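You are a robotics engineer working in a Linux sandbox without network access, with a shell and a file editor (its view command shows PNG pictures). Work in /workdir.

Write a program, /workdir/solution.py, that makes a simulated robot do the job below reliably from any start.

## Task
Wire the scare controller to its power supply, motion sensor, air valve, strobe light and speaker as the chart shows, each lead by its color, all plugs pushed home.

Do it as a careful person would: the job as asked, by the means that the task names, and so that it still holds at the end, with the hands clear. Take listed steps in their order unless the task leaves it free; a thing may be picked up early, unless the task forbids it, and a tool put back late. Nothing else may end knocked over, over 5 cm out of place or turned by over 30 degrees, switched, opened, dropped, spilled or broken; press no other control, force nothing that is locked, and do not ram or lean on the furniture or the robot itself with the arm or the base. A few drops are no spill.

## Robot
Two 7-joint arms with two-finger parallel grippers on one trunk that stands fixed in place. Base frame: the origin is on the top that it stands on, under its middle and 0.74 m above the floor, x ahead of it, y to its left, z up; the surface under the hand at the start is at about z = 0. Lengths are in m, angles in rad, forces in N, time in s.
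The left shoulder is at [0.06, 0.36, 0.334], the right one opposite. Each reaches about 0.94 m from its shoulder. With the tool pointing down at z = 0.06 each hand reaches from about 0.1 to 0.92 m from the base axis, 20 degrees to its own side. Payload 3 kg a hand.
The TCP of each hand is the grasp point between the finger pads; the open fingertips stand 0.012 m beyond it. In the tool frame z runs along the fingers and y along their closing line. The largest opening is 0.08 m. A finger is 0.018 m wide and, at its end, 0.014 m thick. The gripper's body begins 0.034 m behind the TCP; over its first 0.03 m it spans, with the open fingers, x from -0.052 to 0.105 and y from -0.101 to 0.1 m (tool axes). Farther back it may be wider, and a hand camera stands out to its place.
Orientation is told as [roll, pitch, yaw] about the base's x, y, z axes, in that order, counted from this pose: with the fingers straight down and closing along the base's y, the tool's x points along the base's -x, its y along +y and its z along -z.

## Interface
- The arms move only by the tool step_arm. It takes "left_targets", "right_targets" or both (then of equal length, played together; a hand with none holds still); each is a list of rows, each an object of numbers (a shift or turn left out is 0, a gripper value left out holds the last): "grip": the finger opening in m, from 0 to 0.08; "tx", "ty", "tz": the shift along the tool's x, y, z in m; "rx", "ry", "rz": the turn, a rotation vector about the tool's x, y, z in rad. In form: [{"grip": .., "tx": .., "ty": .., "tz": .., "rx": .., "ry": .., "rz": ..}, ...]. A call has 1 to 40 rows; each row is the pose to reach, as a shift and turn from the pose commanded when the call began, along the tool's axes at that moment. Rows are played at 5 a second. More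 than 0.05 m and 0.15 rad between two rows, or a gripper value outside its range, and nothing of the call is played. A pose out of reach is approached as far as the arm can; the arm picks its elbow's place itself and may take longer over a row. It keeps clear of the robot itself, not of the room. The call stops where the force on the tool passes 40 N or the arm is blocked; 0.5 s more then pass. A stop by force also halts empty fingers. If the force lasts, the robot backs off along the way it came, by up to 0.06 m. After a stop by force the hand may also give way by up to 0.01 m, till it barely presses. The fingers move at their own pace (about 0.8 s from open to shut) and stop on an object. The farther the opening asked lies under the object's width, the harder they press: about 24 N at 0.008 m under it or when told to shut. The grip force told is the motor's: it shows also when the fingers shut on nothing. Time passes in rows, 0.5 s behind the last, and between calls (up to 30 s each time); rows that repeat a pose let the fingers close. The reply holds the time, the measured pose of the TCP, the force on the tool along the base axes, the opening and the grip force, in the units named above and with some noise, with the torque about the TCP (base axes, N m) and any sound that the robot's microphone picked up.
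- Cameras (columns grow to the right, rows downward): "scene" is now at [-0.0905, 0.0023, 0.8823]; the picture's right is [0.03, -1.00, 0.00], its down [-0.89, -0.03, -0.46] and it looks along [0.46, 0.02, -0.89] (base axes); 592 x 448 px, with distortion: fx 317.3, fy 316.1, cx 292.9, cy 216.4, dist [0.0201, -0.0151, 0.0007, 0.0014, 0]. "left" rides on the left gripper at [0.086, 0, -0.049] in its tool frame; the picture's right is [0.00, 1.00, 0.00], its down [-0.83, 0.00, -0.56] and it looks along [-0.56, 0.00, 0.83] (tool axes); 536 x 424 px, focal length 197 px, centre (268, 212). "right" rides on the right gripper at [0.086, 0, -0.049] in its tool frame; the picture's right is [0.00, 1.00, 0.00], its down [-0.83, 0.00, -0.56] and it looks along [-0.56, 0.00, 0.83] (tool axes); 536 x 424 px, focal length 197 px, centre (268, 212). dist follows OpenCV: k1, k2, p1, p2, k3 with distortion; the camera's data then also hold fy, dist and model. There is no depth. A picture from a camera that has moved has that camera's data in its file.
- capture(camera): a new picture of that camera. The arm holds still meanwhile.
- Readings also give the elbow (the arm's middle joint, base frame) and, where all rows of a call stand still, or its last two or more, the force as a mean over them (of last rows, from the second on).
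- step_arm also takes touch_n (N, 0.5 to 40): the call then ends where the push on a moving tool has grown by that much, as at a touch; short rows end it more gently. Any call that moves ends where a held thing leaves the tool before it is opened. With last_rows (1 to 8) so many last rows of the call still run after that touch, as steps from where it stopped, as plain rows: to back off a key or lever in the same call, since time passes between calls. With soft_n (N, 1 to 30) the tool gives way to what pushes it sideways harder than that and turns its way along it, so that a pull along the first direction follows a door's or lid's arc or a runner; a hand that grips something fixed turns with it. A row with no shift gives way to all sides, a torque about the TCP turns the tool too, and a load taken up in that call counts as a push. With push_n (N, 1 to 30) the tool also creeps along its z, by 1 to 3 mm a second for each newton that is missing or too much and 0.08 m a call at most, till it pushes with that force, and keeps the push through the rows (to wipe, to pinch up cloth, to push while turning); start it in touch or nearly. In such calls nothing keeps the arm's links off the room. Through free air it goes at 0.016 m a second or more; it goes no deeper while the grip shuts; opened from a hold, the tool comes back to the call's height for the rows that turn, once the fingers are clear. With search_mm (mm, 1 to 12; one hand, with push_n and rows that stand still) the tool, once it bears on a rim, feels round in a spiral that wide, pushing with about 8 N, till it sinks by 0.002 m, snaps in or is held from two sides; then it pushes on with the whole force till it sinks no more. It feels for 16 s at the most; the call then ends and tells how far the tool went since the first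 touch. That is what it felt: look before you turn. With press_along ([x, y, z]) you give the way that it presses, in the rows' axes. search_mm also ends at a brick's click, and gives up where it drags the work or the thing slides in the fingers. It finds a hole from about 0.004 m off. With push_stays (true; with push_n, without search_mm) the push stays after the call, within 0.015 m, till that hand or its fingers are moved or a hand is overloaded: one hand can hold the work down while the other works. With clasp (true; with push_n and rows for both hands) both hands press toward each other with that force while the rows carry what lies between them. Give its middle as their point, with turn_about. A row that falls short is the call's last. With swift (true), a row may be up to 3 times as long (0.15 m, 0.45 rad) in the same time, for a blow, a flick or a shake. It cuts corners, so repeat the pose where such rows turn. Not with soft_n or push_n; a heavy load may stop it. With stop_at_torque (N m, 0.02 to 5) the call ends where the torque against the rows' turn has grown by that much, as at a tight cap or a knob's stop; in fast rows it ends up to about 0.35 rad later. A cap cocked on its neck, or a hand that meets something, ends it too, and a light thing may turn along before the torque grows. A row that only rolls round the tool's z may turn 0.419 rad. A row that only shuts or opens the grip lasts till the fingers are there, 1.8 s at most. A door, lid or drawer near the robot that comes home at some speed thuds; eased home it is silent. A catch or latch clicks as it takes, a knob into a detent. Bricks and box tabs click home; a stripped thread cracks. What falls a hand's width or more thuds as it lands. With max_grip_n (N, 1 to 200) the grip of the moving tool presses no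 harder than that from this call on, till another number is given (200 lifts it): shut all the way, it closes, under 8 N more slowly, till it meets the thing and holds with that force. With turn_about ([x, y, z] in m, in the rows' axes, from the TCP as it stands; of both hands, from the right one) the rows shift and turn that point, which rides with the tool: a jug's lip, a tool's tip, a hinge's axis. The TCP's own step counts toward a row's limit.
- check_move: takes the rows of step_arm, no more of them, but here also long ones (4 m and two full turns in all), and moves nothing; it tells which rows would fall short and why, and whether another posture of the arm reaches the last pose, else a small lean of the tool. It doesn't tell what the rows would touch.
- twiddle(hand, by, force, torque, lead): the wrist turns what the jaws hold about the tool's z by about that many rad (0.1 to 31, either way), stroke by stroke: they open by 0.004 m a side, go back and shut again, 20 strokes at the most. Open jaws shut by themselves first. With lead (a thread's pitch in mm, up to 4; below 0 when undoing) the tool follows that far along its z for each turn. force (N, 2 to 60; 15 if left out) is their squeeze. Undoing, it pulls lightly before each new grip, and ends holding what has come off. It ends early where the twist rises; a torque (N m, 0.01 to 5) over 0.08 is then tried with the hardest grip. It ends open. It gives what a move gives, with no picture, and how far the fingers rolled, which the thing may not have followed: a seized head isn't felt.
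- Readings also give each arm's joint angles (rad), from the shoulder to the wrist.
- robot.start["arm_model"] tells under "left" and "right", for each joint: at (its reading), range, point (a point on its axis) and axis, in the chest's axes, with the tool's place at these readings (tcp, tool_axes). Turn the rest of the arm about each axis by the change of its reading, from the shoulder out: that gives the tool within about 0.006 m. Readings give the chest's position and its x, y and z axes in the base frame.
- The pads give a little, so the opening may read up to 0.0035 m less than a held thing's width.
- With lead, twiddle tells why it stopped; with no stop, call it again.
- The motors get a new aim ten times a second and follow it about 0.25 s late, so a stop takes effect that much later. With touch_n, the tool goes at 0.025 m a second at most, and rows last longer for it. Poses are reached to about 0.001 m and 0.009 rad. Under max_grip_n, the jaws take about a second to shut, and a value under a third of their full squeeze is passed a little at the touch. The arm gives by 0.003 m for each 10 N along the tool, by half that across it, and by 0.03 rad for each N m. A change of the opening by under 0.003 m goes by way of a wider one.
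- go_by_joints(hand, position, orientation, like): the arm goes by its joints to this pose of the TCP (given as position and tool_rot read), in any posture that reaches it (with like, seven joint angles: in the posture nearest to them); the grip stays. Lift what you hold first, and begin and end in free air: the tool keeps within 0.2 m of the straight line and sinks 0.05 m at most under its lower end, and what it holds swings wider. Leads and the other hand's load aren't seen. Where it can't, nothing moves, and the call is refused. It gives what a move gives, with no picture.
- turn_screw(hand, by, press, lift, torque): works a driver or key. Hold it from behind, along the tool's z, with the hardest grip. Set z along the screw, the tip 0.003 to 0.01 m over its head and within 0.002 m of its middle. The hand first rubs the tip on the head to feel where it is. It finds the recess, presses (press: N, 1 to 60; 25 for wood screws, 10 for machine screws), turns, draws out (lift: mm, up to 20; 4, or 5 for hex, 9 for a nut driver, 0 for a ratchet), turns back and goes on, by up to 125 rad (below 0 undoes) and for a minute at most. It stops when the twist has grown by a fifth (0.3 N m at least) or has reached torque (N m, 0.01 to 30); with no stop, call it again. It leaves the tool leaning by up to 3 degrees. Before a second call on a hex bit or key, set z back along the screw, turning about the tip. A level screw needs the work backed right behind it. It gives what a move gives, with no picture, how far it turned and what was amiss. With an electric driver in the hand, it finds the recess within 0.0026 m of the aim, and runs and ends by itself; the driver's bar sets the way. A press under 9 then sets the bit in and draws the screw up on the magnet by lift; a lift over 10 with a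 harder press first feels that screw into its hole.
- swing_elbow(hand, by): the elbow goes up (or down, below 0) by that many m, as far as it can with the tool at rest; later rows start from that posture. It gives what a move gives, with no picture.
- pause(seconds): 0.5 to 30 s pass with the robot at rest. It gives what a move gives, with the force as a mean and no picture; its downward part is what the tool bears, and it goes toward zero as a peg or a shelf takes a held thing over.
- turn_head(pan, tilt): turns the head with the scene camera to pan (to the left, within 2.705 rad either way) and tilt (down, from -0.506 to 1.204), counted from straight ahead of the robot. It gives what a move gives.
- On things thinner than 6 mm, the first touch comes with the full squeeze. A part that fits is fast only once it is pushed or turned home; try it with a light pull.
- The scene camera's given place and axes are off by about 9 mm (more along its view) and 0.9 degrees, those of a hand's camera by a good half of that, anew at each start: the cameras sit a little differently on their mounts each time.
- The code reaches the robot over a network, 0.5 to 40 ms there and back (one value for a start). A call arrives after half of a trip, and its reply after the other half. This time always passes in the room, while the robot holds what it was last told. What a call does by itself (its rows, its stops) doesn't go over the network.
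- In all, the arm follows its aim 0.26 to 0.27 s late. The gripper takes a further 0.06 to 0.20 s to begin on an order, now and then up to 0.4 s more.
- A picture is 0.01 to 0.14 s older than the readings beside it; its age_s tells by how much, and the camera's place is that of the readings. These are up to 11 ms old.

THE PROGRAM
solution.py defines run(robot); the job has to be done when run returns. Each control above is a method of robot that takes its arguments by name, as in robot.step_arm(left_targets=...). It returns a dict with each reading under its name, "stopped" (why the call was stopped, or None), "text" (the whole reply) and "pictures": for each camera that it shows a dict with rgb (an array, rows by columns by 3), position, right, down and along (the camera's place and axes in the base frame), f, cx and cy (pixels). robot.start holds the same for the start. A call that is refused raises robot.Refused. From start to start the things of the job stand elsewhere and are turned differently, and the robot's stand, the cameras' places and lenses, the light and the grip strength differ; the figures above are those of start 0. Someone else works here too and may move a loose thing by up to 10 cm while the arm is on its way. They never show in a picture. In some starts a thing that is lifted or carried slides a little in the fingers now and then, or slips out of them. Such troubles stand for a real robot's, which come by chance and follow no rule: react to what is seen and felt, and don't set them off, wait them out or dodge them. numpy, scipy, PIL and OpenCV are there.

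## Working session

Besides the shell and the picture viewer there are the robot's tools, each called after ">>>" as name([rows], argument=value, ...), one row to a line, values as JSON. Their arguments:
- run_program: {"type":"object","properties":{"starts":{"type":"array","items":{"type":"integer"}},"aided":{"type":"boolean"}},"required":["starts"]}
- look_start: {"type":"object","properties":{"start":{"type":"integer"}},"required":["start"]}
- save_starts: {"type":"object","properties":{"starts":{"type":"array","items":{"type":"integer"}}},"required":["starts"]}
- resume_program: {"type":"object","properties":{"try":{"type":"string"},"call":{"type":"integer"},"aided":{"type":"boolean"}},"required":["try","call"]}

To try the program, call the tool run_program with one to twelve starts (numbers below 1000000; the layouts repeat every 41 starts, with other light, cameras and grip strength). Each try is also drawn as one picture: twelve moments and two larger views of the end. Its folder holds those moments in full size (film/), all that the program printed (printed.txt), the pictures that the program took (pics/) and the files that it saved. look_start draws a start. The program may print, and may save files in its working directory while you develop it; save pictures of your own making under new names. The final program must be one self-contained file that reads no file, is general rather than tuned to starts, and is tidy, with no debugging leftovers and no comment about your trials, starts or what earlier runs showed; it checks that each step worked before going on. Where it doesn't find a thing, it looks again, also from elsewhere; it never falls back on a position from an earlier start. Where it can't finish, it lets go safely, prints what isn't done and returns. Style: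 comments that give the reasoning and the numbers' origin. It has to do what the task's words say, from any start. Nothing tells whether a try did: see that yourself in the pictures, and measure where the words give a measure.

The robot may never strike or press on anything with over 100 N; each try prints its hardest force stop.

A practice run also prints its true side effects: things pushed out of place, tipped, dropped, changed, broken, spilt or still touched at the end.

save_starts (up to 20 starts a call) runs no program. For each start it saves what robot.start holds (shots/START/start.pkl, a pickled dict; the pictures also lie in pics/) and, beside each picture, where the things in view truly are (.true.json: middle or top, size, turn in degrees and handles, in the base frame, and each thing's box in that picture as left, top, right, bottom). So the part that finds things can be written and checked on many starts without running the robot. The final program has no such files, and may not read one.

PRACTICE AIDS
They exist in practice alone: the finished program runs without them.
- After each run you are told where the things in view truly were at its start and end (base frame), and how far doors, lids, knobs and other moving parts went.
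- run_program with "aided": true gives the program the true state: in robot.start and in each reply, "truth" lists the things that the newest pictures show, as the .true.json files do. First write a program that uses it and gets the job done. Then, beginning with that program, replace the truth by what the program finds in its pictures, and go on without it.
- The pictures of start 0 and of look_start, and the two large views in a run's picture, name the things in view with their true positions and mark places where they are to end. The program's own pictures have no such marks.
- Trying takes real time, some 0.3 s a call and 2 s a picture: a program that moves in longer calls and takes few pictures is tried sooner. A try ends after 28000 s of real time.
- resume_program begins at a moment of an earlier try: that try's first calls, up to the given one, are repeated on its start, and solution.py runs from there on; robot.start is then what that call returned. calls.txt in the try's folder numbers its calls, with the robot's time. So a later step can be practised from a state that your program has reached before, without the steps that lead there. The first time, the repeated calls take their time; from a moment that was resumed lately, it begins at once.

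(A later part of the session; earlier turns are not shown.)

```bash
cd /workdir/dev; cat p6_plan.py
```

```text
# ---------------------------------------------------------------- planning
STAND_OFF = 0.020    # from a plug's body to the device before the push: the longer pins are 14 mm
ACROSS, REVERSED, ALONG, ASKEW, CABLE = "across", "reversed", "along", "askew", "cable"
# What the opening reads with a good hold: a plug is 14 by 30 mm, a cable 3.5 mm thick.
HELD_WIDTH = {ACROSS: (0.011, 0.016), REVERSED: (0.011, 0.016), ALONG: (0.011, 0.035),
              ASKEW: (0.002, 0.06), CABLE: (0.001, 0.0055)}


@functools.lru_cache(None)
def hand_outline(opening):
    """Points on the hand's underside, in tool axes."""
    inner = opening / 2

    def both_sides(xs, ys, z):
        return [(x, side * y, z) for x in xs for y in ys for side in (1, -1)]

    return np.array(
        both_sides((-0.009, 0.0, 0.009), inner + np.array([0.0, 0.007, 0.014]), 0.012)  # fingers
        + both_sides((-0.009, 0.009), [inner + 0.016], -0.008)
        + both_sides((-0.011, 0.011), [inner + 0.022], -0.02)
        + both_sides((-0.018, 0.018), np.linspace(0.0, 0.101, 11), -0.034)              # palm
        + both_sides((-0.032, 0.032), np.linspace(0.0, 0.104, 5), -0.06)
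        + both_sides([-0.052], (0.0, 0.02), -0.045)                                     # its nose
        + both_sides(np.linspace(0.03, 0.104, 7), (0.0, 0.012, 0.024), -0.036))         # camera


class Obstacles:
    """Boxes that stand on the bench, each turned about the vertical."""

    def __init__(self, board, filled=(), plugs=()):
        self.boxes = []
        for box in FIXTURES:
            self.add(board.origin, board.yaw, box)
        for socket in filled:            # with the stiff first piece of its cable
            self.add(board.socket(socket), board.yaw, ((-0.05, 0.0), (-0.008, 0.008), (0, 0.0495)))
        for side in (1, -1):             # the arms' bases, with the room that they are given
            self.add(shoulder(side), 0.0, ((-0.2, 0.095), (-0.095, 0.095), (0, 0.4)))
        self.add(np.zeros(3), 0.0, ((-0.2, 0.06), (-0.055, 0.055), (0, 1.0)))        # the mast
        for plug in plugs:
            top = plug.centre[2] + 0.008
            self.add(plug.centre, plug.yaw, ((-0.016, 0.016), (-0.0078, 0.0078), (0, top)))
            self.add(plug.centre, plug.yaw, ((-0.028, 0.028), (-0.003, 0.003), (0, top - 0.005)))
        self.boxes = np.array(self.boxes)

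    def add(self, origin, yaw, box):
        middle = origin + turn_z(yaw) @ np.mean(box, axis=1)
        halves = np.ptp(box[:2], axis=1) / 2
        self.boxes.append([*middle[:2], np.cos(yaw), np.sin(yaw), *halves, box[2][1]])

    def gap(self, pose, opening):
        """The least room between the hand and any of them; below 0 they touch."""
        points = pose[:3] + hand_outline(opening) @ tool_axes(pose).T
        x, y, cos, sin, half_x, half_y, top = self.boxes.T[:, :, None]
        dx, dy = points[:, 0] - x, points[:, 1] - y
        return np.maximum.reduce([abs(dx * cos + dy * sin) - half_x,
                                  abs(dy * cos - dx * sin) - half_y, points[:, 2] - top]).min()


@dataclasses.dataclass
class Grasp:
    """One way to take a plug, or its cable.

    ACROSS takes the body by its sides with the pin ahead: only so can it be plugged in.  The
    hand is 0.2 m long in the way it closes, so next to the board or in a crowd that doesn't
    fit; then the plug is first laid elsewhere, taken REVERSED, ALONG its body, ASKEW or by its
    CABLE.
    """
    hand: Hand
    kind: str
    turn: float                          # from the plug's heading to the tool's
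    lean: float
    opening: float
    low: float = 0.0015                  # from the plug's underside up to the fingertips
    offset: tuple = (0.0, 0.0)           # of the fingers from its middle, along the tool's x and y
    cost: float = 0.0

    def pose(self, plug, near):
        """The pose in which the fingers shut; near is a yaw that settles the whole turns."""
        pose = make_pose(plug.centre, near + wrap(plug.yaw + self.turn - near), self.lean)
        if self.kind == ALONG:           # the fingertips rest on the pin and the sleeve
            up = 0.003
        else:
            radius = 0.002 if self.kind == CABLE else PLUG_HALF_WIDTH
            edge = (0.009 + self.offset[0]) * np.sin(self.lean)      # of the leaning tips
            up = (self.low - radius + edge) / np.cos(self.lean)
        return shifted(pose, tool_axes(pose) @ [*self.offset, -0.012 - up])

    @property
    def lift(self):
        """A plug is lifted over the leads that hang from the sockets; a cable is drawn along."""
        return [0.0, 0.0, 0.018 if self.kind == CABLE else 0.055]

    def shut(self):
        """The grasp as it is once the pads have squared the thing between them."""
        if self.kind == ALONG:
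            return self
        return dataclasses.replace(self, turn=np.pi * round(self.turn / np.pi))


@dataclasses.dataclass
class Step:
    """Take the thing (the plug, or a spot on its cable); then plug it in, or lay it down."""
    cost: float
    grasp: Grasp
    plug: Plug
    thing: Plug
    yaw: float                           # of the tool as it takes hold
    socket: int
    place: np.ndarray = None             # the tool's pose for laying it down
    roll: float = 0.0                    # of the tool at the socket


def in_tool_axes(plug, pose):
    axes = tool_axes(pose)
    return Plug(plug.colour, (plug.centre - pose[:3]) @ axes, axes.T @ plug.axes)


def well_held(lean):
    """A plug as it sits in the hand when all went as planned, in tool axes."""
    flat = Plug(None, [0.0, 0.0, PLUG_HALF_WIDTH], np.eye(3))
    return in_tool_axes(flat, Grasp(None, ACROSS, 0.0, lean, 0.0).pose(flat, 0.0))


def socket_pose(board, socket, held, gap, roll, tilt=0.0):
    """The tool's pose with the held plug (given in tool axes) gap short of home, its pin
    level or raised by the tilt."""
    lean = np.arctan2(held.axes[2, 0], -held.axes[0, 0]) + tilt
    pose = make_pose(board.socket(socket), board.yaw, lean, roll)
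    pin = tool_axes(pose) @ held.place([PLUG_HALF_LENGTH + 0.006, 0.0, 0.0])
    return shifted(pose, (0.006 - gap) * heading(board.yaw) - pin)


def ways_to_socket(board, socket, hands):
    """{(hand, lean): (roll, cost)}: with which least roll about the pin each of them gets there.

    A roll brings the wrist nearer to the shoulder, but the palm's corner down to the other plugs.
    That corner is round, and so has some 5 mm more room than the outline tells.
    """
    bare, wired = Obstacles(board), Obstacles(board, set(range(len(SOCKETS))) - {socket})
    ways = {}
    for hand, lean in itertools.product(hands, (LEAN, 0.17, 0.35, 0.09)):
        for roll in -hand.side * np.arange(0.0, 0.37, 0.02):
            poses = [socket_pose(board, socket, well_held(lean), gap, roll)
                     for gap in (0.0, STAND_OFF)]
            if all(hand.reaches(pose) and bare.gap(pose, 0.024) > 0.002
                   and wired.gap(pose, 0.024) > -0.0035 for pose in poses):
                ways[hand, lean] = roll, abs(roll) + 0.4 * hand.strain(poses[1])
                break
    return ways


class Planner:
    """Chooses the next step for one plug, given the bench as it lies.

    Costs are rough odds of a mishap, scaled so that laying a plug elsewhere costs about 1.
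    """

    def __init__(self, job, bench, plug, socket, yields_to=None):
        self.job, self.board, self.bench = job, job.board, bench
        self.yields_to = yields_to       # the colour of a lead that is to be plugged in first
        self.plug, self.socket, self.ways = plug, socket, job.ways[socket]
        self.failures, self.moves = job.failures[socket], job.mishaps[socket, "moved"]
        self.loose = [p for plugs in bench.plugs.values() for p in plugs if p is not plug]
        self.obstacles = Obstacles(self.board, job.filled, self.loose)
        left, right = job.wiring[plug.colour]
        self.side, mate = (1, right) if socket == left else (-1, left)
        # The lead's far end: the other socket, the other plug, or out of sight.
        self.anchored = mate in job.filled
        self.far_end = next((p.centre for p in self.loose if p.colour == plug.colour), None)
        if self.anchored:
            self.far_end = self.board.entry(mate)
        self.course = bench.trace(plug.colour, plug.place([-0.025, 0.0, 0.0]), self.far_end)
        self.others = [colour for colour in HUES if colour != plug.colour]
        self.arches = [colour for colour in self.others if job.filled & set(job.wiring[colour])]
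        # Lifted from under a lead that is plugged in, a plug would hook it and pull it out.
        crossings = list(bench.crossings(plug, self.course, self.arches))
        around = plug.place(patch_of(np.arange(-0.08, 0.04, CELL), np.arange(-0.04, 0.04, CELL)))
        if socket in job.caught and bench.cables(around, self.arches).mean() > 0.005:
            crossings.append(0.04)
        self.pinned_at = max(crossings, default=None)
        self.crossed = len(bench.crossings(plug, self.course, self.others)) > 0

    def holds(self, grasp, thing, margin=0.0):
        """The tool's poses (they differ by whole turns) in which this grasp is clear to make."""
        poses = [grasp.pose(thing, self.side * quarters * np.pi / 2) for quarters in (1, -3)]
        poses = [pose for pose in poses if grasp.hand.reaches(pose, margin)
                 and grasp.hand.reaches(at_height(pose, CARRY_Z), margin)]
        least = margin + (0.0005 if grasp.kind == ALONG else 0.0015)
        return poses if poses and self.obstacles.gap(poses[0], grasp.opening) > least else []

    def loops(self, yaw):
        """Whether a plug that is taken at this yaw is turned to the board the wrong way round.
        That lays a loop in its cable, which may get between the plug and the socket."""
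        return self.side * yaw < -np.pi / 2

    def in_the_way(self, grasp, thing):
        """The cost of the cables that lie where the fingers come down and close."""
        pose, inner = grasp.pose(thing, 0.0), grasp.opening / 2

        def share(nearest, colours, steepness=8):
            across = np.arange(nearest, inner + 0.017, 0.002)
            tips = patch_of(np.arange(-0.01, 0.011, 0.002), np.r_[across, -across], 0.012)
            found = self.bench.cables(pose[:3] + tips @ tool_axes(pose).T, colours)
            return min(0.7, steepness * found.mean()) + 2 * found.mean()

        if grasp.kind == CABLE:
            # The fingertips must get down to the bench, except just behind the plug: there the
            # cable is still high enough to be taken over another that lies flat.
            raised = np.linalg.norm(thing.centre - self.plug.centre) < 0.04
            return max((1.0 if raised else 3.0) * share(0.0, self.others, 20),
                       3.0 * share(0.0, self.arches, 20), 2.0 * share(inner, [thing.colour]))
        if grasp.kind == ALONG:
            return max(0.4 * share(0.014, self.others), share(0.014, self.arches))
        if grasp.kind == ASKEW:
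            return max(share(0.007, self.others), 2.0 * share(0.007, self.arches))
        # Fingertips 4.5 mm up pass over a lying cable, though not over one that hangs.
        lying = max(share(0.007, self.others), share(0.0105, [thing.colour]))
        return max((0.4 if grasp.low > 0.004 else 2.0) * lying, share(0.007, self.arches))

    def rate(self, grasp, thing):
        """The grasp's steps without their sequel, with what speaks against them as cost."""
        poses = self.holds(grasp, thing)
        if not poses:
            return []
        cost = (grasp.cost + self.in_the_way(grasp, thing)
                + 0.3 * (self.obstacles.gap(poses[0], grasp.opening) < 0.003)
                + 0.1 * (grasp.hand is not self.job.hand)
                + 0.5 * self.failures[grasp.kind] + self.failures[grasp.kind, grasp.hand])
        cost += sum(kind == grasp.kind and np.linalg.norm(spot - thing.centre) < 0.02
                    for kind, spot in self.job.awkward)
        if grasp.kind == ASKEW:          # as it is turned, its pin may swing against the board
            swing = 0.029 * abs(np.cos(poses[0][3] - self.board.yaw))
            cost += 1.0 * (self.board.depth(thing.centre) - swing < 0.012)
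        if grasp.kind != CABLE:
            cost += max(4.0 * (self.pinned_at is not None), 2.0 * (thing.covered > 0.05),
                        0.6 * self.crossed)
        return [Step(cost + grasp.hand.strain(pose), grasp, self.plug, thing, pose[3], self.socket)
                for pose in poses]

    @staticmethod
    def by_the_sides(hand, kind, lean):
        """A low hold is the better one: held high, a plug tips when its pin meets the rim."""
        turn = 0.0 if kind == ACROSS else np.pi
        return [Grasp(hand, kind, turn, lean, opening, low, (0.0, aside),
                      abs(lean - LEAN) + 60 * (low - 0.0015) + 10 * (0.028 - opening + abs(aside)))
                for opening, aside in ((0.028, 0.0), (0.022, 0.0), (0.024, 0.002), (0.024, -0.002))
                for low in (0.0015, 0.0045)]

    @staticmethod
    def by_the_ends(hand, turn):
        """Up to 0.2 rad off the plug's axis, the pads hold its end faces.  Farther off, they
        would ride up over its round corners; so there they go down beside the pin and the
        cable, which takes a wider opening, and they turn the plug as they close."""
        off = np.arcsin(abs(np.cos(turn)))
        if off < 0.21:
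            kind, opening, cost = ALONG, 0.040, 0.3 + 1.5 * off
        elif 0.36 < off < 1.3:
            opening = round(np.clip(0.014 + 0.026 / np.tan(off), 0.034, 0.08), 3)
            kind, cost = ASKEW, 0.3 + 12 * opening
        else:
            return []
        return [Grasp(hand, kind, turn, lean, opening, 0.003, (back, 0.0),
                      cost + 0.2 * lean + 30 * abs(back))
                for lean in (0.09, 0.25, 0.33, 0.40) for back in (0.0, -0.003, 0.003, 0.0055)]

    def plug_in(self):
        """The best step that takes the plug straight to its socket, or None."""
        steps = []
        for (hand, lean), (roll, cost) in self.ways.items() if self.plug.match else ():
            for grasp in self.by_the_sides(hand, ACROSS, lean):
                for step in self.rate(grasp, self.plug):
                    step.roll = roll
                    step.cost += cost + 1.2 * self.loops(step.yaw)
                    steps.append(step)
        return min(steps, key=lambda step: step.cost, default=None)

    def ready(self, centre, yaw):
        """Whether a plug that lay there could be taken to its socket, with room to spare."""
        plug = Plug(None, centre, turn_z(yaw))
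        return any(not self.loops(pose[3]) for hand, lean in self.ways
                   if lean == LEAN or (hand, LEAN) not in self.ways
                   for pose in self.holds(Grasp(hand, ACROSS, 0.0, lean, 0.034), plug, 0.008))

    def spots(self, trailing):
        """(cost, centre, yaw) of the best places to lay the plug down, the cheapest first."""
        plug = self.plug
        grid = patch_of(np.arange(-0.34, -0.09, 0.015), np.arange(-0.40, 0.35, 0.015))
        centres = self.board.to_base(grid.reshape(-1, 3)) + [0.0, 0.0, PLUG_HALF_WIDTH]

        def near(point, reach):
            return np.linalg.norm(centres - point, axis=1, keepdims=True) < reach

        shift = (centres - plug.centre)[:, :2]
        distance = np.linalg.norm(shift, axis=1, keepdims=True)
        if trailing:                     # a dragged plug ends up pointing back the way it came
            yaws = np.arctan2(-shift[:, 1:], -shift[:, :1])
            cost = 9.0 * (distance < 0.06)
            if self.pinned_at is not None:                   # straight back, and well clear
                cost += abs(wrap(yaws - plug.yaw)) + 9.0 * (distance < self.pinned_at + 0.06)
        else:
            turns = np.linspace(-0.9, 0.9, 7)
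            yaws = np.tile(plug.yaw + turns, (len(centres), 1))
            cost = 0.35 * abs(turns) + 9.0 * (distance < 0.03)
        cost += 2.0 * distance
        if self.far_end is not None:
            span = np.linalg.norm((centres - self.far_end)[:, :2], axis=1, keepdims=True)
            if self.anchored:            # it must not get taut
                cost += 9.0 * (span > CABLE_LENGTH[plug.colour] - 0.07)
            else:                        # the stiff cable would push its other plug away
                pushed = np.linalg.norm((plug.centre - self.far_end)[:2]) - span
                cost += 2.0 * np.maximum(pushed - 0.03, 0)
        along = np.stack([np.cos(yaws), np.sin(yaws), 0 * yaws], axis=-1)
        aside = np.cross([0.0, 0.0, 1.0], along)
        under = [self.bench.cables(centres[:, None] + x * along + y * aside, self.others)
                 for x in np.linspace(-0.024, 0.024, 5) for y in np.linspace(-0.028, 0.028, 15)]
        cost += 5.0 * np.mean(under, axis=0)
        for other in self.loose:
            cost += 9.0 * near(other.centre, 0.04)
        if self.yields_to:
            cost += 2.0 * self.job.overhung(centres, self.yields_to, 0.25, 0.01)[:, None]
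        for kind, spot in self.job.awkward:
            cost += 0.6 * (kind == ACROSS) * near(spot, 0.06)
        good, makeshift = [], []
        for flat in np.argsort(cost, axis=None):
            at = np.unravel_index(flat, cost.shape)
            if cost[at] > 5.0 or len(good) == 60:
                break
            centre, yaw = centres[at[0]], yaws[at]
            # Let go, the springy cable turns the plug part of the way back to where it would
            # point by itself; a lead bends over some 0.25 m when its end is moved sideways.
            free = plug.yaw + np.arctan((centre - plug.centre) @ plug.axes[:, 1] / 0.25)
            back = 0.0 if trailing else 0.6 * wrap(free - yaw)
            if all(self.ready(centre, yaw + t) for t in (min(back, 0) - 0.15, max(back, 0) + 0.15)):
                good.append((cost[at], centre, yaw))
            elif trailing and self.pinned_at is not None:    # freed, even if it needs another move
                makeshift.append((cost[at] + 1.0, centre, yaw))
        return sorted(good + makeshift[:150], key=lambda spot: spot[0])

    def plug_holds(self):
        """The best step, still without its place, of each sort of grasp on the plug itself."""
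        for hand in self.job.hands:
            sorts = [self.by_the_sides(hand, kind, lean)
                     for kind in (ACROSS, REVERSED) for lean in (LEAN, 0.09)]
            facing = self.board.yaw - self.plug.yaw
            turns = [*(facing + np.linspace(-0.16, 0.16, 5)),
                     *(eighths * np.pi / 4 for eighths in (-3, -2, -1, 1, 2, 3))]
            for grasps in sorts + [self.by_the_ends(hand, turn) for turn in turns]:
                rated = [step for grasp in grasps for step in self.rate(grasp, self.plug)]
                if rated and self.plug.match:
                    yield min(rated, key=lambda step: step.cost), 0.0

    def cable_holds(self):
        """The best steps that take the cable, each with how far behind the plug they take it."""
        course, colour = self.course, self.plug.colour
        behind = 0.025 + lengths_along(course)
        own = self.bench.maps[colour][self.bench.cell(course)]
        rated = []
        for i in range(3, len(course) - 6, 2):
            # Behind a plug in its socket the cable hangs in the air for about 0.1 m.
            hanging = self.anchored and behind[-1] - behind[i] < 0.11
            if hanging or own[i - 3:i + 4].min() < 0.15 or behind[i] < (self.pinned_at or 0) + 0.02:
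                continue
            dx, dy, _ = course[max(i - 5, 0)] - course[i + 5]
            spot = Plug(colour, [*course[i, :2], 0.002], turn_z(np.arctan2(dy, dx)))
            # A lead that runs under or beside this one would be taken along with it.
            strip = spot.place(patch_of(np.arange(-0.026, 0.027, CELL), (-0.004, 0.0, 0.004)))
            cost = 0.8 + 3.0 * behind[i] + 3.0 * self.bench.cables(strip, self.others).mean()
            # Where the hand has no room to close across the cable, it closes at a slant.
            for slant in (0.0, 0.5, 0.9):
                opening = round(0.011 + 0.023 * np.tan(slant), 3)
                grasps = [Grasp(hand, CABLE, turn, 0.0, opening, 0.0, cost=cost + 0.5 * slant)
                          for hand in self.job.hands
                          for turn in {slant, -slant, np.pi + slant, np.pi - slant}]
                steps = [step for grasp in grasps for step in self.rate(grasp, spot)]
                rated += [(step, behind[i]) for step in steps]
                if steps:
                    break
        return sorted(rated, key=lambda pair: pair[0].cost)[:40]

    def sweep(self, start, end):
        """The cost of leads that hang from their sockets in the way of fingers going low."""
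        fingers = np.linspace(-0.02, 0.02, 11)
        points = np.linspace(start, end, 12)[:, None, None] + patch_of(fingers, fingers)
        hanging = self.bench.cables(points, self.arches) * (self.board.depth(points) < 0.14)
        return 1.5 * min(1.0, 30 * hanging.mean())

    def way_is_clear(self, step, place):
        grasp = step.grasp
        way = np.linspace(grasp.pose(step.thing, step.yaw), place, 6)[1:-1]
        return self.obstacles.gap(place, grasp.opening) > 0.003 and all(
            self.obstacles.gap(shifted(pose, grasp.lift), 0.0) > 0.0 for pose in way)

    def lay_elsewhere(self):
        """The best step that brings the plug to where it can be taken to its socket, or None."""
        spots = [self.spots(trailing) for trailing in (False, True)]
        best = None
        for step, behind in [*self.plug_holds(), *self.cable_holds()]:
            grasp = step.grasp
            trailing = grasp.kind == CABLE and (behind > 0.075 or self.pinned_at is not None)
            for cost, centre, yaw in spots[bool(trailing)]:
                if best and step.cost + cost >= best.cost:
                    break
                middle = [*(centre - behind * heading(yaw))[:2], step.thing.centre[2]]
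                place = grasp.shut().pose(Plug(None, middle, turn_z(yaw)), step.yaw)
                spare = CABLE_LENGTH[self.plug.colour] - behind - 0.05
                if self.anchored and np.linalg.norm(middle - self.far_end) > spare:
                    continue
                if grasp.hand.reaches(place, 0.02) and self.way_is_clear(step, place):
                    cost += step.cost + grasp.hand.strain(place)
                    if grasp.kind == CABLE:
                        cost += self.sweep(step.thing.centre, middle)
                    if not best or cost < best.cost:
                        best = dataclasses.replace(step, cost=cost, place=place)
        return best

    def best_step(self):
        """Plug it in if that is easy; each move that it has had makes the choice less choosy."""
        direct = self.plug_in()
        if direct and direct.cost < 0.8 + 0.4 * self.moves:
            return direct
        moved = self.lay_elsewhere()
        if moved:
            moved.cost += 0.8 + 0.3 * self.moves
        return min(filter(None, (direct, moved)), key=lambda step: step.cost, default=None)
```

```bash
cd /workdir/dev; cat p4_bench.py; cat harness.py; cat lib.py; cat ed.py; cat t65.py; cat t55.py
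```

```text
# ---------------------------------------------------------------- the bench from above
CELL = 0.002
GRID = patch_of(np.arange(-0.42, -0.012, CELL), np.arange(WALL_Y, 0.46, CELL), 0.006)
LYING = (0.004, 0.004, 0.001, 0.0, 0.03, 0.3)    # spread of a lying plug about a first guess


def lengths_along(line):
    return np.r_[0.0, np.cumsum(np.linalg.norm(np.diff(line, axis=0), axis=1))]


def shows_seated(views, board, socket, colour):
    """Whether a plug's rear end shows in front of this socket.  The rest of it is seen against
    the device, whose glossy face takes on any colour."""
    rear = patch_of(np.linspace(-0.037, -0.028, 4), np.linspace(-0.003, 0.003, 4), 0.001)
    view = min(views, key=lambda view: view.slant(board.socket(socket)))
    return view.sample(view.shares[colour], board.to_base(SOCKETS[socket] + rear)).mean() > 0.52


class Bench:
    """What the overhead views show: a map for each colour, and the loose plugs."""

    def __init__(self, views, board):
        self.views, self.board = views, board
        points = board.to_base(GRID)
        # Each cell is taken from the view that looks at it most steeply: the leads that are
        # plugged in arch through the air, and from aside they seem to lie elsewhere.
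        slants = [view.slant(points)
                  + 9 * (view.sample(1.0 - np.float32(view.dark | view.blind), points) < 1)
                  for view in views]
        self.choice = np.argmin(slants, axis=0)
        self.seen = np.min(slants, axis=0) < 9
        self.seen &= ~((GRID[..., 1] > 0.372) & (GRID[..., 0] > -0.235))     # the stand
        self.seen &= np.linalg.norm(points[..., :2], axis=2) > 0.09          # the mast
        for side in (1, -1):
            self.seen &= np.linalg.norm(points[..., :2] - shoulder(side)[:2], axis=2) > 0.085
        self.maps = {colour: self.seen * np.choose(self.choice, [
            view.sample(view.shares[colour], points) for view in views]) for colour in HUES}
        self.plugs = {colour: self.find_plugs(colour) for colour in HUES}

    def cell(self, points):
        index = np.round((self.board.from_base(points) - GRID[0, 0]) / CELL).astype(int)
        return tuple(np.clip(index[..., k], 0, GRID.shape[k] - 1) for k in (0, 1))

    def view_of(self, point):
        return self.views[self.choice[self.cell(point)]]

    def find_plugs(self, colour):
        """The two best plug-shaped patches of this colour."""
        own = self.maps[colour].astype(np.float32)
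        others = np.max([m for c, m in self.maps.items() if c != colour], axis=0)
        filled = np.maximum(own, 0.5 * others).astype(np.float32)    # a lead may lie over it
        x, y = np.mgrid[-9:10, -9:10] * CELL
        angles = np.arange(0, np.pi, np.pi / 12)
        scores = []
        for angle in angles:
            along, across = (x * np.cos(a) + y * np.sin(a) for a in (angle, angle + np.pi / 2))
            body = np.float32((abs(along) < 0.0125) & (abs(across) < 0.0055))
            scores.append(np.minimum(cv2.filter2D(filled, -1, body / body.sum()),
                                     cv2.filter2D(own, -1, 1.3 * body / body.sum())))
        score = np.max(scores, axis=0)
        plugs = []
        for _ in range(7):
            at = np.unravel_index(score.argmax(), score.shape)
            if score[at] < 0.6:
                break
            centre = self.board.to_base([*GRID[at][:2], PLUG_HALF_WIDTH])
            yaw = self.board.yaw + angles[np.argmax([s[at] for s in scores])]
            # The sleeve and the cable behind it tell the plug's rear from its front.
            both = [fit_plug([self.view_of(centre)], Plug(colour, centre, turn_z(way)), LYING)
                    for way in (yaw, yaw + np.pi)]
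            plug = max(both, key=lambda p: p.match + 0.4 * self.tail(p))
            if plug.match > 0.6 and plug.covered < 0.45:     # else it is another plug's shadow
                plugs.append(plug)
            for spot in (centre, *plug.place([[0.008, 0, 0], [-0.008, 0, 0], [-0.022, 0, 0]])):
                distance = np.linalg.norm((GRID - self.board.from_base(spot))[..., :2], axis=2)
                score[distance < 0.011] = 0
        plugs.sort(key=lambda p: 0.5 * p.covered - p.match)
        return [plug for i, plug in enumerate(plugs) if all(
            np.linalg.norm(plug.centre - better.centre) > 0.013 for better in plugs[:i])][:2]

    def tail(self, plug):
        """How much of its cable (0 to 1) shows behind the plug, beyond the length of a pin."""
        ways = np.array([heading(angle) for angle in np.linspace(-0.8, 0.8, 25)])
        fan = [[-0.022, 0.0, 0.0] - radius * ways for radius in np.arange(0.008, 0.036, 0.002)]
        return self.cables(plug.place(fan), [plug.colour]).max(axis=1).mean()

    def cables(self, points, colours):
        """How much (0 to 1) of a lead with one of these colours lies at each of the points."""
        at = self.cell(points)
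        shares = [self.maps[colour][at] for colour in colours]
        return ramp(np.max(shares + [np.zeros(at[0].shape)], axis=0), 0.1, 0.4)

    def crossings(self, plug, course, colours):
        """How far behind the plug's middle leads of these colours pass over it or its cable."""
        line = np.vstack([plug.place([[0.023, 0.0, 0.0], [-0.023, 0.0, 0.0]]), course[2:]])
        behind = np.arange(-0.023, 0.048, 0.001)
        line = np.stack([np.interp(behind + 0.023, lengths_along(line), v) for v in line.T], axis=1)
        aside = np.cross(np.gradient(line, axis=0) / 0.001, [0.0, 0.0, 1.0])
        strip = line[:, None] + aside[:, None] * np.c_[[-0.005, -0.0015, 0.0, 0.0015, 0.005]]
        view = self.view_of(plug.centre)
        hidden = view.sample(view.shares[plug.colour], strip)[:, 1:4].max(axis=1) < 0.4
        over = np.zeros(len(line), bool)
        for colour in colours:
            other = view.sample(view.shares[colour], strip) > 0.4
            nearby = ndimage.maximum_filter1d(other, 21, axis=0)     # it goes on at both sides
            over |= hidden & other[:, 2] & nearby[:, 0] & nearby[:, 4]
        return behind[over]

    def course(self, first, second):
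        """The line of a loose lead, from the front of one plug to that of the other."""
        ends = [plug.place(np.c_[np.arange(0.014, -0.024, -CELL)] * [1, 0, 0])
                for plug in (first, second)]
        return np.vstack([ends[0], self.trace(first.colour, ends[0][-1], ends[1][-1]),
                          ends[1][::-1]])

    def lies_over(self, upper, lower):
        """Whether the first of two leads, given by their courses, passes over the second.
        Where they cross, the upper one keeps its colour and the other shows a gap."""
        apart = cdist(upper[:, :2], lower[:, :2])

        def gap(course, aloof, spot):
            view, away = self.view_of(spot[0]), cdist(course[:, :2], spot[:, :2]).min(axis=1)
            aside = np.cross(np.gradient(course, axis=0) / CELL, [0.0, 0.0, 1.0])
            strip = course[:, None] + aside[:, None] * np.c_[np.linspace(-0.002, 0.002, 5)]
            tones = np.log(view.sample(view.rgb.astype(np.float32), strip) + 10)
            tones -= 0.5 * tones.mean(axis=2, keepdims=True)         # hue counts more than shade
            own = np.median(tones[np.argsort(away + (aloof < 0.005))[:30], 2], axis=0)
            return np.linalg.norm(tones[away < 0.003] - own, axis=2).min(axis=1).max()

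        for run, in ndimage.find_objects(ndimage.label(apart.min(axis=1) < 0.002)[0]):
            # With a gap of over 0.45 in both, a third lead lies on top.
            if gap(upper, apart.min(axis=1), upper[run]) < min(
                    gap(lower, apart.min(axis=0), upper[run]) - 0.08, 0.45):
                return True
        return False

    def trace(self, colour, start, end=None):
        """The cable's course from start to end; without an end, as far as it shows."""
        own = self.maps[colour]
        others = np.max([m for c, m in self.maps.items() if c != colour], axis=0)
        # The cheapest way follows the colour, ducks under other leads and avoids bare bench.
        cost = np.minimum(1 + 24 * ramp(own, 0.3, 0.05), 5 + 20 * ramp(others, 0.3, 0.05))
        cost[~self.seen] = 8
        index = np.arange(cost.size).reshape(cost.shape)
        pairs = [(index[:-1], index[1:], 1.0), (index[:, :-1], index[:, 1:], 1.0),
                 (index[:-1, :-1], index[1:, 1:], 1.41), (index[:-1, 1:], index[1:, :-1], 1.41)]
        first, second = (np.concatenate([pair[k].ravel() for pair in pairs]) for k in (0, 1))
        length = np.concatenate([np.full(pair[0].size, pair[2]) for pair in pairs])
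        graph = sparse.csr_matrix((length * (cost.flat[first] + cost.flat[second]) / 2,
                                   (first, second)), shape=(cost.size, cost.size))
        effort, before = dijkstra(graph, False, index[self.cell(start)], return_predecessors=True)
        if end is None:
            node = np.argmax(effort * (own.ravel() > 0.3) * (effort < 0.9 / CELL))
        else:
            node = index[self.cell(end)]
        course = []
        while node >= 0:
            course.append(GRID.reshape(-1, 3)[node])
            node = before[node]
        return self.board.to_base(ndimage.uniform_filter1d(course[::-1], 5, axis=0, mode="nearest"))


# ---- development harness
import pickle as _pickle, time as _time, traceback as _tb
np.set_printoptions(suppress=True, precision=4, linewidth=220)
LOG = []
_out = open('log.txt', 'w'); _print = print
def dbg(*a): _print(*a, file=_out, flush=True)
def print(*a):
    dbg('>>', *a)
    if str(a[0]).startswith(('Not done', 'calls', 'Traceback')): _print(*a)
    else: NOTES.append('!! ' + ' '.join(map(str, a)).replace('Once more for the ', '')[:40])
class _Spy:
    def __init__(s, robot):
        s._r = robot; s.start = robot.start; s.Refused = robot.Refused; s.last = robot.start; s.n = 0; s.checks = 0; s.elbow = 0
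        s.truth = robot.start.get('truth')
        LOG.append(('start', None, dict(robot.start)))
    def __getattr__(s, name):
        f = getattr(s._r, name)
        def call(**kw):
            s.n += 1
            r = f(**kw)
            if name == 'check_move':
                s.checks += 1
                if 'fall short' in r['text'] and VERBOSE > 1: dbg('      check:', r['text'][:260].replace('\n', ' '))
                return r
            if name == 'capture':
                s.truth = r.get('truth')
                p = dict(r['pictures'][kw['camera']])
                LOG.append(('capture', s.n, dict(camera=kw['camera'], picture=p, truth=s.truth, reading={k: v for k, v in s.last.items() if k not in ('pictures', 'arm_model')})))
                if VERBOSE: dbg('    #%d picture %d %s' % (s.n, len(LOG) - 1, kw['camera']))
                return r
            s.last = r; s.elbow = min(s.elbow, r['right_elbow'][1])
            if r['right_elbow'][1] < -0.45: dbg('    ELBOW', r['right_elbow'], r['right_joint angles'])
            h = 'left' if 'left_targets' in kw or kw.get('hand') == 'left' else 'right'
            extra = [l for l in r['text'].split('\n') if not l.startswith(('left_', 'right_', 'chest', 'head', 'clock', 'left joint', 'right joint', 'stopped', 'hardest', 'stops so far'))]
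            if VERBOSE: dbg('    #%d %s t=%.1f' % (s.n, h[0], r['clock']), r[h + '_position'], r[h + '_tool_rot'], 'F', r[h + '_ft_force'], 'w', r[h + '_gripper_width'], {k: v for k, v in kw.items() if 'targets' not in k and name != 'go_by_joints' and k != 'press_along'} or '', (r['stopped'] or '')[:110], ' '.join(extra)[:230], ('J %s' % r[h + '_joint angles']) if name == 'go_by_joints' else '')
            return r
        return call
VERBOSE = 1
_run = run
def run(robot):
    global SPY
    SPY = _Spy(robot); t = _time.time()
    try:
        _run(SPY)
    except Exception:
        print(_tb.format_exc())
    finally:
        _print('; '.join(NOTES)[-1100:])
        print('calls', SPY.n, 'checks', SPY.checks, 'real s', round(_time.time() - t), 'clock', SPY.last['clock'], 'elbow', SPY.elbow)
        for e in LOG:
            if e[0] == 'capture': e[2]['picture']['rgb'] = cv2.imencode('.png', e[2]['picture']['rgb'])[1]
        _pickle.dump(LOG, open('log.pkl', 'wb'))
NOTES = []
def note(*a):
    dbg('==', *a); NOTES.append(' '.join(map(str, a[2:-1] if a[0] == 'step' else a)))
def truth_near(plug):
    T = [t for t in (SPY.truth or []) if t['name'] == plug.colour + ' plug']
    if not T: return ''
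    t = min(T, key=lambda t: np.linalg.norm(plug.centre - t['centre']))
    c = plug.place([0.002 * (plug.colour in ('yellow', 'green')), 0, 0])
    return 'ERR %s tilt %s/%.0f yaw %s' % (((c - t['centre']) @ plug.axes * 1000).round(1), t['tilt'], 90 - np.degrees(np.arcsin(plug.axes[2, 0])), t['yaw'])
LIMIT = 2400
def enough(job):
    return job.reading['clock'] > LIMIT or sum(n.startswith('!!') for n in NOTES[-14:]) >= 10
# offline access to a logged run
from logs import *
import re,sys
dbg=note=lambda *a:None
truth_near=lambda p:''
exec(''.join(open(f'/workdir/dev/{f}').read() for f in ('p1_geom.py','p2_board.py','p3_leads.py','p4_bench.py','p5_hand.py','p6_plan.py','p7_job.py')))
WIRING={'black':(0,3),'yellow':(1,2),'green':(4,9),'blue':(5,8),'red':(6,7)}
COL={s:c for c,ss in WIRING.items() for s in ss}
class Run:
    def __init__(s,name):
        s.name=name; s.L=load_log(name); s.txt=open(f'/workdir/runs/{name}/log.txt').read().split('\n')
        sights=[]
        num=lambda t:np.array(t.split(),float)
        s.mount={}; cam='left'
        for l in s.txt:
            m=re.search(r'picture (\d+) (\w+)',l)
            if m: cam=m.group(2)
            if l.startswith('sockets'):
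                g=re.findall(r'\[([^\]]*)\]',l); o=num(g[1]); s.mount[cam]=num(g[2])/1000
                s.board=Board(o[0],o[1],float(l.split(']')[2].split()[0]))
        class R:
            start=s.L[0]
            def capture(r,camera): return {'pictures':{camera:r.pic}}
        s.robot=R(); s.job=Job(s.robot); s.job.board=s.board; s.job.wiring=WIRING
        for h in s.job.hands: h.mount=s.mount[h.name]
    def view(s,i):
        e=s.L[i]; s.job.reading=e['reading']; s.robot.pic=e['picture']; h=s.job.hands[e['camera']=='right']; s.job.hand=h
        return h.look()
    def plugs(s,i,c=None): return [t for t in s.L[i]['truth'] or [] if t['name'].endswith('plug') and (c is None or t['name'].startswith(c))]
    def gaps(s,i):
        out={}
        for t in s.plugs(i):
            c=t['name'].split()[0]
            for k in WIRING[c]:
                d=s.board.socket(k)-t['centre']
                if abs(d[1])<0.007 and abs(d[2])<0.007 and d[0]<0.03: out[k]=0.436+0.002*(c in('yellow','green'))-t['centre'][0]
        return out
    def surveys(s):
        return [i for i,e in enumerate(s.L) if i and 'picture' in e and e['picture']['along'][2]<-0.99 and e['picture']['position'][2]>0.28]
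def sub(f,a,b):
    s=open(f).read(); assert s.count(a)==1,(f,a,s.count(a)); open(f,'w').write(s.replace(a,b))
def cut(f,a,b,new=''):
    s=open(f).read(); i=s.index(a); j=s.index(b,i); open(f,'w').write(s[:i]+new+s[j:])
from t55 import *
R=Run('027_start92'); job=R.job; job.filled={0,1,2,4,5,6,7,8,9}
for h in job.hands: h.elbow_room = job.board.from_base(shoulder(h.side))[1] > WALL_Y + 0.4
job.ways={s:ways_to_socket(job.board,s,job.hands) for s in ALL_SOCKETS}
ims=[]
for idx in ((88,89,90),(99,100,101),(104,105,106)):
    views=[R.view(i) for i in idx]; bench=Bench(views,job.board)
    plug,socket=job.loose_ends(bench,'black')[0]
    P=Planner(job,bench,plug,socket)
    print(idx,'pinned',P.pinned_at,'course',len(P.course),lengths_along(P.course)[-1])
    ch=P.cable_holds(); print(' holds',[(round(float(s.cost),2),round(b,3),s.grasp.hand.name[0]) for s,b in ch[:8]])
    sp=list(itertools.islice(P.spots(True),60)); print(' spots',len(sp),[(round(float(c),2),p[:2].round(2),round(float(y),2)) for c,p,y in sp[:5]])
    st=P.lay_elsewhere(); print(' best',st and (st.cost,st.grasp.kind,st.thing.centre,st.place))
    im=top(R,idx,xr=(0.1,0.47),yr=(-0.2,0.48),res=0.001)
    for p in P.course[::3]: cv2.circle(im,(int((0.48-p[1])/0.001),int((0.47-p[0])/0.001)),1,(255,0,255),-1)
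    ims.append(im)
ims.append(R.view(103).rgb)
sheet(ims,2)
from lib import *
def top(R,idx,xr=(0.05,0.47),yr=(-0.58,0.48),res=0.0022):
    xs=np.arange(xr[1],xr[0],-res); ys=np.arange(yr[1],yr[0],-res); P=patch_of(xs,ys,0.004)
    acc=np.zeros(P.shape[:2]+(3,)); W=np.zeros(P.shape[:2])
    for i in idx:
        v=R.view(i); w=v.sample(1.0-v.blind.astype(np.float32),P)*(v.project(P)[...,1]<380)/(0.2+v.slant(P))**8
        acc+=v.sample(v.rgb.astype(np.float32),P)*w[...,None]; W+=w
    im=np.uint8(np.clip(acc/(W[...,None]+1e-9),0,255))
    return im
def surveys(name,lo=0,hi=1e9,n=9,**k):
    R=Run(name); S=R.surveys(); pairs=[(a,b) for a,b in zip(S,S[1:]) if b==a+1]
    ims=[]
    for a,b in pairs:
        t=R.L[b]['reading']['clock']
        if lo<=t<=hi:
            im=top(R,(a,b),**k); cv2.putText(im,'%d t=%d'%(b,t),(3,14),0,0.5,(255,255,255),1); ims.append(im)
    return ims[:n]
if __name__=='__main__':
    a=sys.argv; sheet(surveys(a[1],float(a[2]),float(a[3]),int(a[4]) if len(a)>4 else 9),3)
```

```bash
cd /workdir; ls; ls runs 2>/dev/null | tail -40; nproc
```

```text
__pycache__
dev
pics
runs
shots
solution.py
start0
tmp
024_start62
025_start59
025_start65
025_start66
025_start68
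025_start69
025_start70
025_start71
025_start72
025_start73
025_start74
025_start87
025_start92
026_start59
027_start100
027_start34
027_start57
027_start59
027_start63
027_start70
027_start72
027_start73
027_start74
027_start87
027_start92
027_start98
028_start87
029_start87
030_start26
030_start34
030_start35
030_start38
030_start63
030_start64
030_start70
030_start72
030_start74
030_start87
030_start90
030_start92
2
```

```bash
cd /workdir/runs/030_start92; grep -n -E '^(==|>>)' log.txt | head -60; sed -n '/#360 /,/#385 /p' log.txt | cut -c1-330
```

```text
56:== step 55.6 green 9 across l move 0.77
86:== step 102.2 blue 8 along l move 1.4
114:== step 140.6 blue 5 along r move 1.75
146:== step 183.0 blue 5 across r in 0.32
198:== step 245.0 blue 8 across l in 0.29
249:== step 300.8 yellow 1 cable r move 2.86
291:== step 352.8 yellow 1 across r in 0.48
341:== step 412.3 yellow 2 along r move 1.33
376:== step 450.3 yellow 2 across r in 0.17
423:== step 513.0 red 7 across l in 0.4
466:== step 568.4 red 6 across r in 0.26
510:== step 628.2 black 0 across r in 0.54
552:== step 681.4 black 3 across l in 1.74
564:>> Once more for the black lead: the fingers shut to 0.0000 m
571:== doubt [1]
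604:== step 746.1 black 3 cable r move 4.32
635:== step 794.1 black 3 across l in 2.08
645:>> Once more for the black lead: a finger landed on something
666:== step 831.4 black 3 cable r move 2.64
699:== step 880.3 black 3 across r in 0.0
730:== no step
738:== no step
746:== no step
754:== no step
762:== no step
770:== no step
782:>> Looking again: a finger landed on something
858:>> Not done: the green plug for socket 5 from the left is not plugged in.
859:>> Not done: the green plug for socket 10 from the left is not plugged in.
860:>> calls 602 checks 17 real s 1431 clock 1082.0 elbow -0.366
    #360 r t=676.8 [0.4994, -0.3304, 0.5501] [0.002, -0.004, -0.003] F [-0.5, 0.0, -0.6] w 0.0801    J [0.066, -0.342, 0.0, 1.874, 0.002, 1.607, 0.07]
    #361 l t=679.2 [0.4205, 0.0602, 0.3002] [0.002, 0.0, -0.003] F [0.3, -0.8, 0.2] w 0.08    J [0.66, -0.197, 0.033, 2.379, 0.007, 0.96, 0.686]
    #362 l t=681.4 [0.2671, -0.0289, 0.1383] [-0.004, 0.593, 0.0] F [-0.1, -0.6, 0.2] w 0.08    
    #363 picture 78 left
above green []
above black []
option black 3 [ 0.2223 -0.0267  0.0071] -105 m0.73 c0.00 pinned None True (1.74, 'across', 'left', None)
== step 681.4 black 3 across l in 1.74
Grasp(hand=<<run_path>.Hand object at 0x7f36c1beda90>, kind='across', turn=0.0, lean=0.26, opening=0.028, low=0.0045, offset=(0.0, 0.0), cost=0.17999999999999997) -1.8348748167535414 -0.0
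    #365 l t=688.5 [0.2236, -0.022, 0.1111] [-0.004, -0.258, -1.834] F [-0.1, -0.4, 0.2] w 0.0286    
    #366 picture 79 left
aim 1 [ 0.2237 -0.025   0.0082] [-111.822     0.4875] m0.77 c0.05 ERR [-2.4  0.8  1.2] tilt 90/90 yaw 167.0
    #367 l t=689.9 [0.2262, -0.0226, 0.0524] [-0.003, -0.258, -1.948] F [0.3, -0.3, 0.5] w 0.0286    
    #368 picture 80 left
aim 2 [ 0.2232 -0.0256  0.0083] [-107.6266   -2.4274] m0.80 c0.02 ERR [-1.7  0.7  1.2] tilt 90/92 yaw 167.0
    #369 l t=690.8 [0.2238, -0.0223, 0.0359] [0.01, -0.26, -1.881] F [-0.2, -0.5, 0.3] w 0.0286    
    #370 l t=693.1 [0.2236, -0.0229, 0.0193] [0.002, -0.263, -1.882] F [0.5, 0.2, 0.2] w 0.0286 {'touch_n': 3.0}   
    #371 l t=694.0 [0.2231, -0.0197, 0.0265] [-0.007, -0.269, -1.88] F [-1.0, 1.7, 6.0] w 0.0  stopped in row 1 (left hand): the force on the tool passed its limit at 70 N (the readings are from after the   
    #372 l t=694.8 [0.223, -0.0205, 0.0268] [-0.005, -0.269, -1.878] F [-1.2, 0.7, 0.6] w 0.0    
>> Once more for the black lead: the fingers shut to 0.0000 m
    #373 l t=703.0 [0.2232, -0.0193, 0.2193] [-0.005, -0.271, -1.878] F [-0.5, -0.3, -0.1] w 0.0 {'touch_n': 4.0}   
    #374 l t=706.4 [0.4211, -0.1246, 0.2203] [0.0, 0.597, -0.004] F [-0.1, 0.6, 0.2] w 0.0    J [0.618, 0.545, 0.222, 1.599, 0.316, 1.438, 0.717]
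    #375 l t=707.6 [0.4207, -0.1252, 0.2192] [0.0, 0.588, 0.004] F [0.0, 0.7, -0.1] w 0.0797    
    #376 picture 81 left
    #377 l t=710.3 [0.4193, 0.2244, 0.2206] [0.004, 0.595, 0.0] F [0.8, -0.2, -0.6] w 0.0797    
    #378 picture 82 left
== doubt [1]
    #379 l t=712.6 [0.5008, 0.3288, 0.5493] [-0.002, 0.003, -0.004] F [0.0, 0.1, -0.4] w 0.0797    J [0.075, -0.335, -0.003, 1.868, 0.0, 1.613, 0.066]
    #380 r t=714.3 [0.4204, -0.0595, 0.2997] [-0.004, 0.0, -0.003] F [-0.1, 0.5, 0.1] w 0.0801    J [0.674, -0.194, 0.021, 2.377, 0.003, 0.96, 0.696]
    #381 r t=716.0 [0.4218, 0.0377, 0.2416] [0.0, -0.079, -0.002] F [0.5, 0.5, 0.3] w 0.0277    
    #382 r t=717.5 [0.4278, 0.168, 0.1645] [0.002, -0.18, 0.004] F [0.5, 0.6, -0.9] w 0.0277    
    #383 r t=718.9 [0.4274, 0.2665, 0.0689] [-0.002, -0.262, -0.004] F [0.2, 0.6, 1.1] w 0.0277    
    #384 r t=721.4 [0.4287, 0.264, 0.0493] [-0.002, -0.262, 0.005] F [0.2, 0.0, -0.3] w 0.0277 {'touch_n': 4.0}   
    #385 r t=722.3 [0.4285, 0.2644, 0.0494] [0.0, -0.262, 0.005] F [-0.4, 2.1, -0.4] w 0.0134    
```

```bash
cd /workdir/runs; grep -h -E "passe|force on the tool passed|over 40|force stop" */log.txt | grep -v touch_n | cut -c1-250 | tail -40
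```

```text
    #481 r t=857.6 [0.3422, 0.0584, 0.0284] [0.01, -0.257, -0.272] F [2.1, 3.1, 2.9] w 0.0023  stopped in row 1 (right hand): the force on the tool passed its limit at 40 N (the readings are from after the  
    #241 l t=388.6 [0.3839, 0.0423, 0.0259] [-0.002, -0.092, -0.267] F [-0.4, 1.1, 0.3] w 0.002  stopped in row 1 (left hand): the force on the tool passed its limit at 40 N (the readings are from after the   
    #608 r t=1076.5 [0.331, 0.2083, 0.0129] [0.0, -0.002, 1.484] F [0.0, -0.3, 0.6] w 0.0131  stopped in row 1 (right hand): the force on the tool passed its limit at 40 N (the readings are from after the  
    #843 l t=1424.2 [0.3682, 0.0364, 0.1566] [0.007, -0.26, 0.188] F [5.5, -1.3, -9.7] w 0.0116  stopped in row 6 (left hand): the force on the tool passed its limit at 45 N (the readings are from after the   
    #844 l t=1426.2 [0.3736, 0.042, 0.1643] [0.023, -0.26, 0.19] F [6.6, -1.2, -16.2] w 0.012  stopped in row 3 (left hand): the force on the tool passed its limit at 58 N (the readings are from after the   
    #845 l t=1428.2 [0.3783, 0.0533, 0.1642] [0.03, -0.163, 0.167] F [4.7, -9.9, -17.1] w 0.0135  stopped in row 3 (left hand): the force on the tool passed its limit at 59 N (the readings are from after the   
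    #846 l t=1429.3 [0.3956, 0.0738, 0.1634] [0.12, -0.09, 0.152] F [3.5, -26.7, -19.3] w 0.0282  stopped (left hand): the force on the tool passed its limit at 66 N (the readings are from after the stop); th  J [0.976, 0.002, -0.239, 2.559, -0.248, 
>> Looking again: stopped (left hand): the force on the tool passed its limit at 66 N (the readings are from after the stop); the commanded pose is now the measured one
    #848 l t=1432.9 [0.394, 0.0695, 0.1697] [0.133, -0.093, 0.152] F [0.8, -8.8, -15.2] w 0.0457  stopped in row 2 (left hand): the force on the tool passed its limit at 47 N (the readings are from after the   
    #849 l t=1434.7 [0.3923, 0.0682, 0.1746] [0.173, -0.096, 0.148] F [2.3, -5.3, -19.0] w 0.0506  stopped in row 2 (left hand): the force on the tool passed its limit at 56 N (the readings are from after the   
    #850 l t=1436.0 [0.3927, 0.0773, 0.1746] [0.183, -0.036, 0.15] F [2.6, -10.6, -18.9] w 0.0589  stopped in row 2 (left hand): the force on the tool passed its limit at 46 N (the readings are from after the   
    #851 l t=1437.0 [0.3974, 0.0916, 0.1711] [0.228, 0.047, 0.143] F [1.7, -21.0, -17.3] w 0.0699  stopped (left hand): the force on the tool passed its limit at 63 N (the readings are from after the stop); th  J [0.922, 0.023, -0.215, 2.473, -0.147,
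>> Looking again: stopped (left hand): the force on the tool passed its limit at 63 N (the readings are from after the stop); the commanded pose is now the measured one
    #853 l t=1441.3 [0.3946, 0.0772, 0.2194] [0.232, 0.036, 0.138] F [1.2, -14.1, -6.6] w 0.0801  stopped in row 2 (left hand): the force on the tool passed its limit at 43 N (the readings are from after the  heard: pop 
    #854 l t=1442.4 [0.3963, 0.0917, 0.2137] [0.251, 0.149, 0.136] F [2.0, -31.2, -13.9] w 0.0802  stopped (left hand): the force on the tool passed its limit at 63 N (the readings are from after the stop); th  J [0.894, -0.023, -0.197, 2.384, -0.077
>> Looking again: stopped (left hand): the force on the tool passed its limit at 63 N (the readings are from after the stop); the commanded pose is now the measured one
    #856 l t=1444.0 [0.3949, 0.0893, 0.2123] [0.258, 0.176, 0.131] F [1.0, -25.8, -12.4] w 0.0802  stopped (left hand): the force on the tool passed its limit at 47 N (the readings are from after the stop); th  J [0.892, -0.007, -0.194, 2.368, -0.056
>> Looking again: stopped (left hand): the force on the tool passed its limit at 47 N (the readings are from after the stop); the commanded pose is now the measured one
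    #858 l t=1445.8 [0.3952, 0.0937, 0.2102] [0.258, 0.215, 0.131] F [3.7, -28.8, -12.7] w 0.0802  stopped (left hand): the force on the tool passed its limit at 58 N (the readings are from after the stop); th  J [0.878, 0.005, -0.195, 2.356, -0.03, 
>> Looking again: stopped (left hand): the force on the tool passed its limit at 58 N (the readings are from after the stop); the commanded pose is now the measured one
    #860 l t=1447.5 [0.3939, 0.0928, 0.209] [0.255, 0.248, 0.129] F [1.4, -23.8, -10.4] w 0.0802  stopped (left hand): the force on the tool passed its limit at 61 N (the readings are from after the stop); th  J [0.866, 0.017, -0.188, 2.344, 0.0, 1.1
>> Looking again: stopped (left hand): the force on the tool passed its limit at 61 N (the readings are from after the stop); the commanded pose is now the measured one
    #863 l t=1450.1 [0.3954, 0.1052, 0.2197] [0.243, 0.297, 0.12] F [-1.0, -0.2, 0.6] w 0.0778  stopped (left hand): the force on the tool passed its limit at 51 N (the readings are from after the stop); th heard: pop J [0.84, -0.002, -0.199, 2.335, 
>> Looking again: stopped (left hand): the force on the tool passed its limit at 51 N (the readings are from after the stop); the commanded pose is now the measured one
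    #399 l t=775.5 [0.3596, 0.1224, 0.026] [-0.005, -0.091, -0.157] F [-0.2, 1.5, 1.7] w 0.0  stopped in row 1 (left hand): the force on the tool passed its limit at 40 N (the readings are from after the   
    #256 r t=430.7 [0.2953, 0.0631, 0.1714] [-0.009, -0.023, 1.616] F [10.1, 7.1, -9.2] w 0.0093  stopped in row 6 (right hand): the force on the tool passed its limit at 54 N (the readings are from after the  
    #257 r t=432.4 [0.306, 0.0669, 0.1949] [-0.028, -0.04, 1.611] F [11.6, 7.2, -11.5] w 0.0092  stopped in row 2 (right hand): the force on the tool passed its limit at 59 N (the readings are from after the  
    #259 r t=435.0 [0.3597, 0.1129, 0.2538] [-0.028, 0.248, 0.869] F [0.4, 0.4, 0.5] w 0.0107  stopped in row 4 (right hand): the force on the tool passed its limit at 48 N (the readings are from after the  
    #610 r t=1041.8 [0.3633, 0.0767, 0.1106] [-0.016, -0.077, -0.229] F [5.9, 1.2, -10.8] w 0.0229  stopped in row 6 (right hand): the force on the tool passed its limit at 46 N (the readings are from after the  
    #611 r t=1043.7 [0.3692, 0.0717, 0.1161] [-0.044, -0.061, -0.236] F [4.3, 2.0, -14.1] w 0.0239  stopped in row 3 (right hand): the force on the tool passed its limit at 46 N (the readings are from after the  
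    #612 r t=1045.2 [0.3808, 0.092, 0.1223] [-0.07, 0.103, -0.199] F [2.7, -2.2, -17.5] w 0.0234  stopped in row 3 (right hand): the force on the tool passed its limit at 46 N (the readings are from after the  
    #613 r t=1046.5 [0.3919, 0.1193, 0.1166] [-0.139, 0.224, -0.2] F [0.8, -9.3, -16.0] w 0.0243  stopped (right hand): the force on the tool passed its limit at 67 N (the readings are from after the stop); t  J [0.698, 0.524, 0.248, 1.909, 0.019, 0.
>> Looking again: stopped (right hand): the force on the tool passed its limit at 67 N (the readings are from after the stop); the commanded pose is now the measured one
    #614 r t=1047.5 [0.3876, 0.1085, 0.1238] [-0.173, 0.239, -0.213] F [1.8, -7.1, -13.8] w 0.0252  stopped in row 3 (right hand): the force on the tool passed its limit at 46 N (the readings are from after the  
    #615 r t=1048.9 [0.3856, 0.099, 0.1261] [-0.194, 0.255, -0.216] F [1.1, -2.7, -17.8] w 0.0225  stopped in row 3 (right hand): the force on the tool passed its limit at 56 N (the readings are from after the  
    #616 r t=1050.1 [0.3884, 0.1081, 0.1282] [-0.215, 0.341, -0.213] F [1.4, -5.3, -18.2] w 0.0217  stopped in row 3 (right hand): the force on the tool passed its limit at 57 N (the readings are from after the  
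    #617 r t=1051.4 [0.4093, 0.1493, 0.1587] [-0.158, 0.431, -0.143] F [0.0, -1.0, 0.1] w 0.0221  stopped (right hand): the force on the tool passed its limit at 58 N (the readings are from after the stop); t heard: pop J [0.644, 0.637, 0.297, 1.607,
>> Looking again: stopped (right hand): the force on the tool passed its limit at 58 N (the readings are from after the stop); the commanded pose is now the measured one
    #333 l t=629.5 [0.4086, -0.2358, 0.025] [0.0, -0.328, -0.024] F [0.3, 0.1, 0.1] w 0.0  stopped in row 1 (left hand): the force on the tool passed its limit at 40 N (the readings are from after the   
    #371 l t=694.0 [0.2231, -0.0197, 0.0265] [-0.007, -0.269, -1.88] F [-1.0, 1.7, 6.0] w 0.0  stopped in row 1 (left hand): the force on the tool passed its limit at 70 N (the readings are from after the   
```

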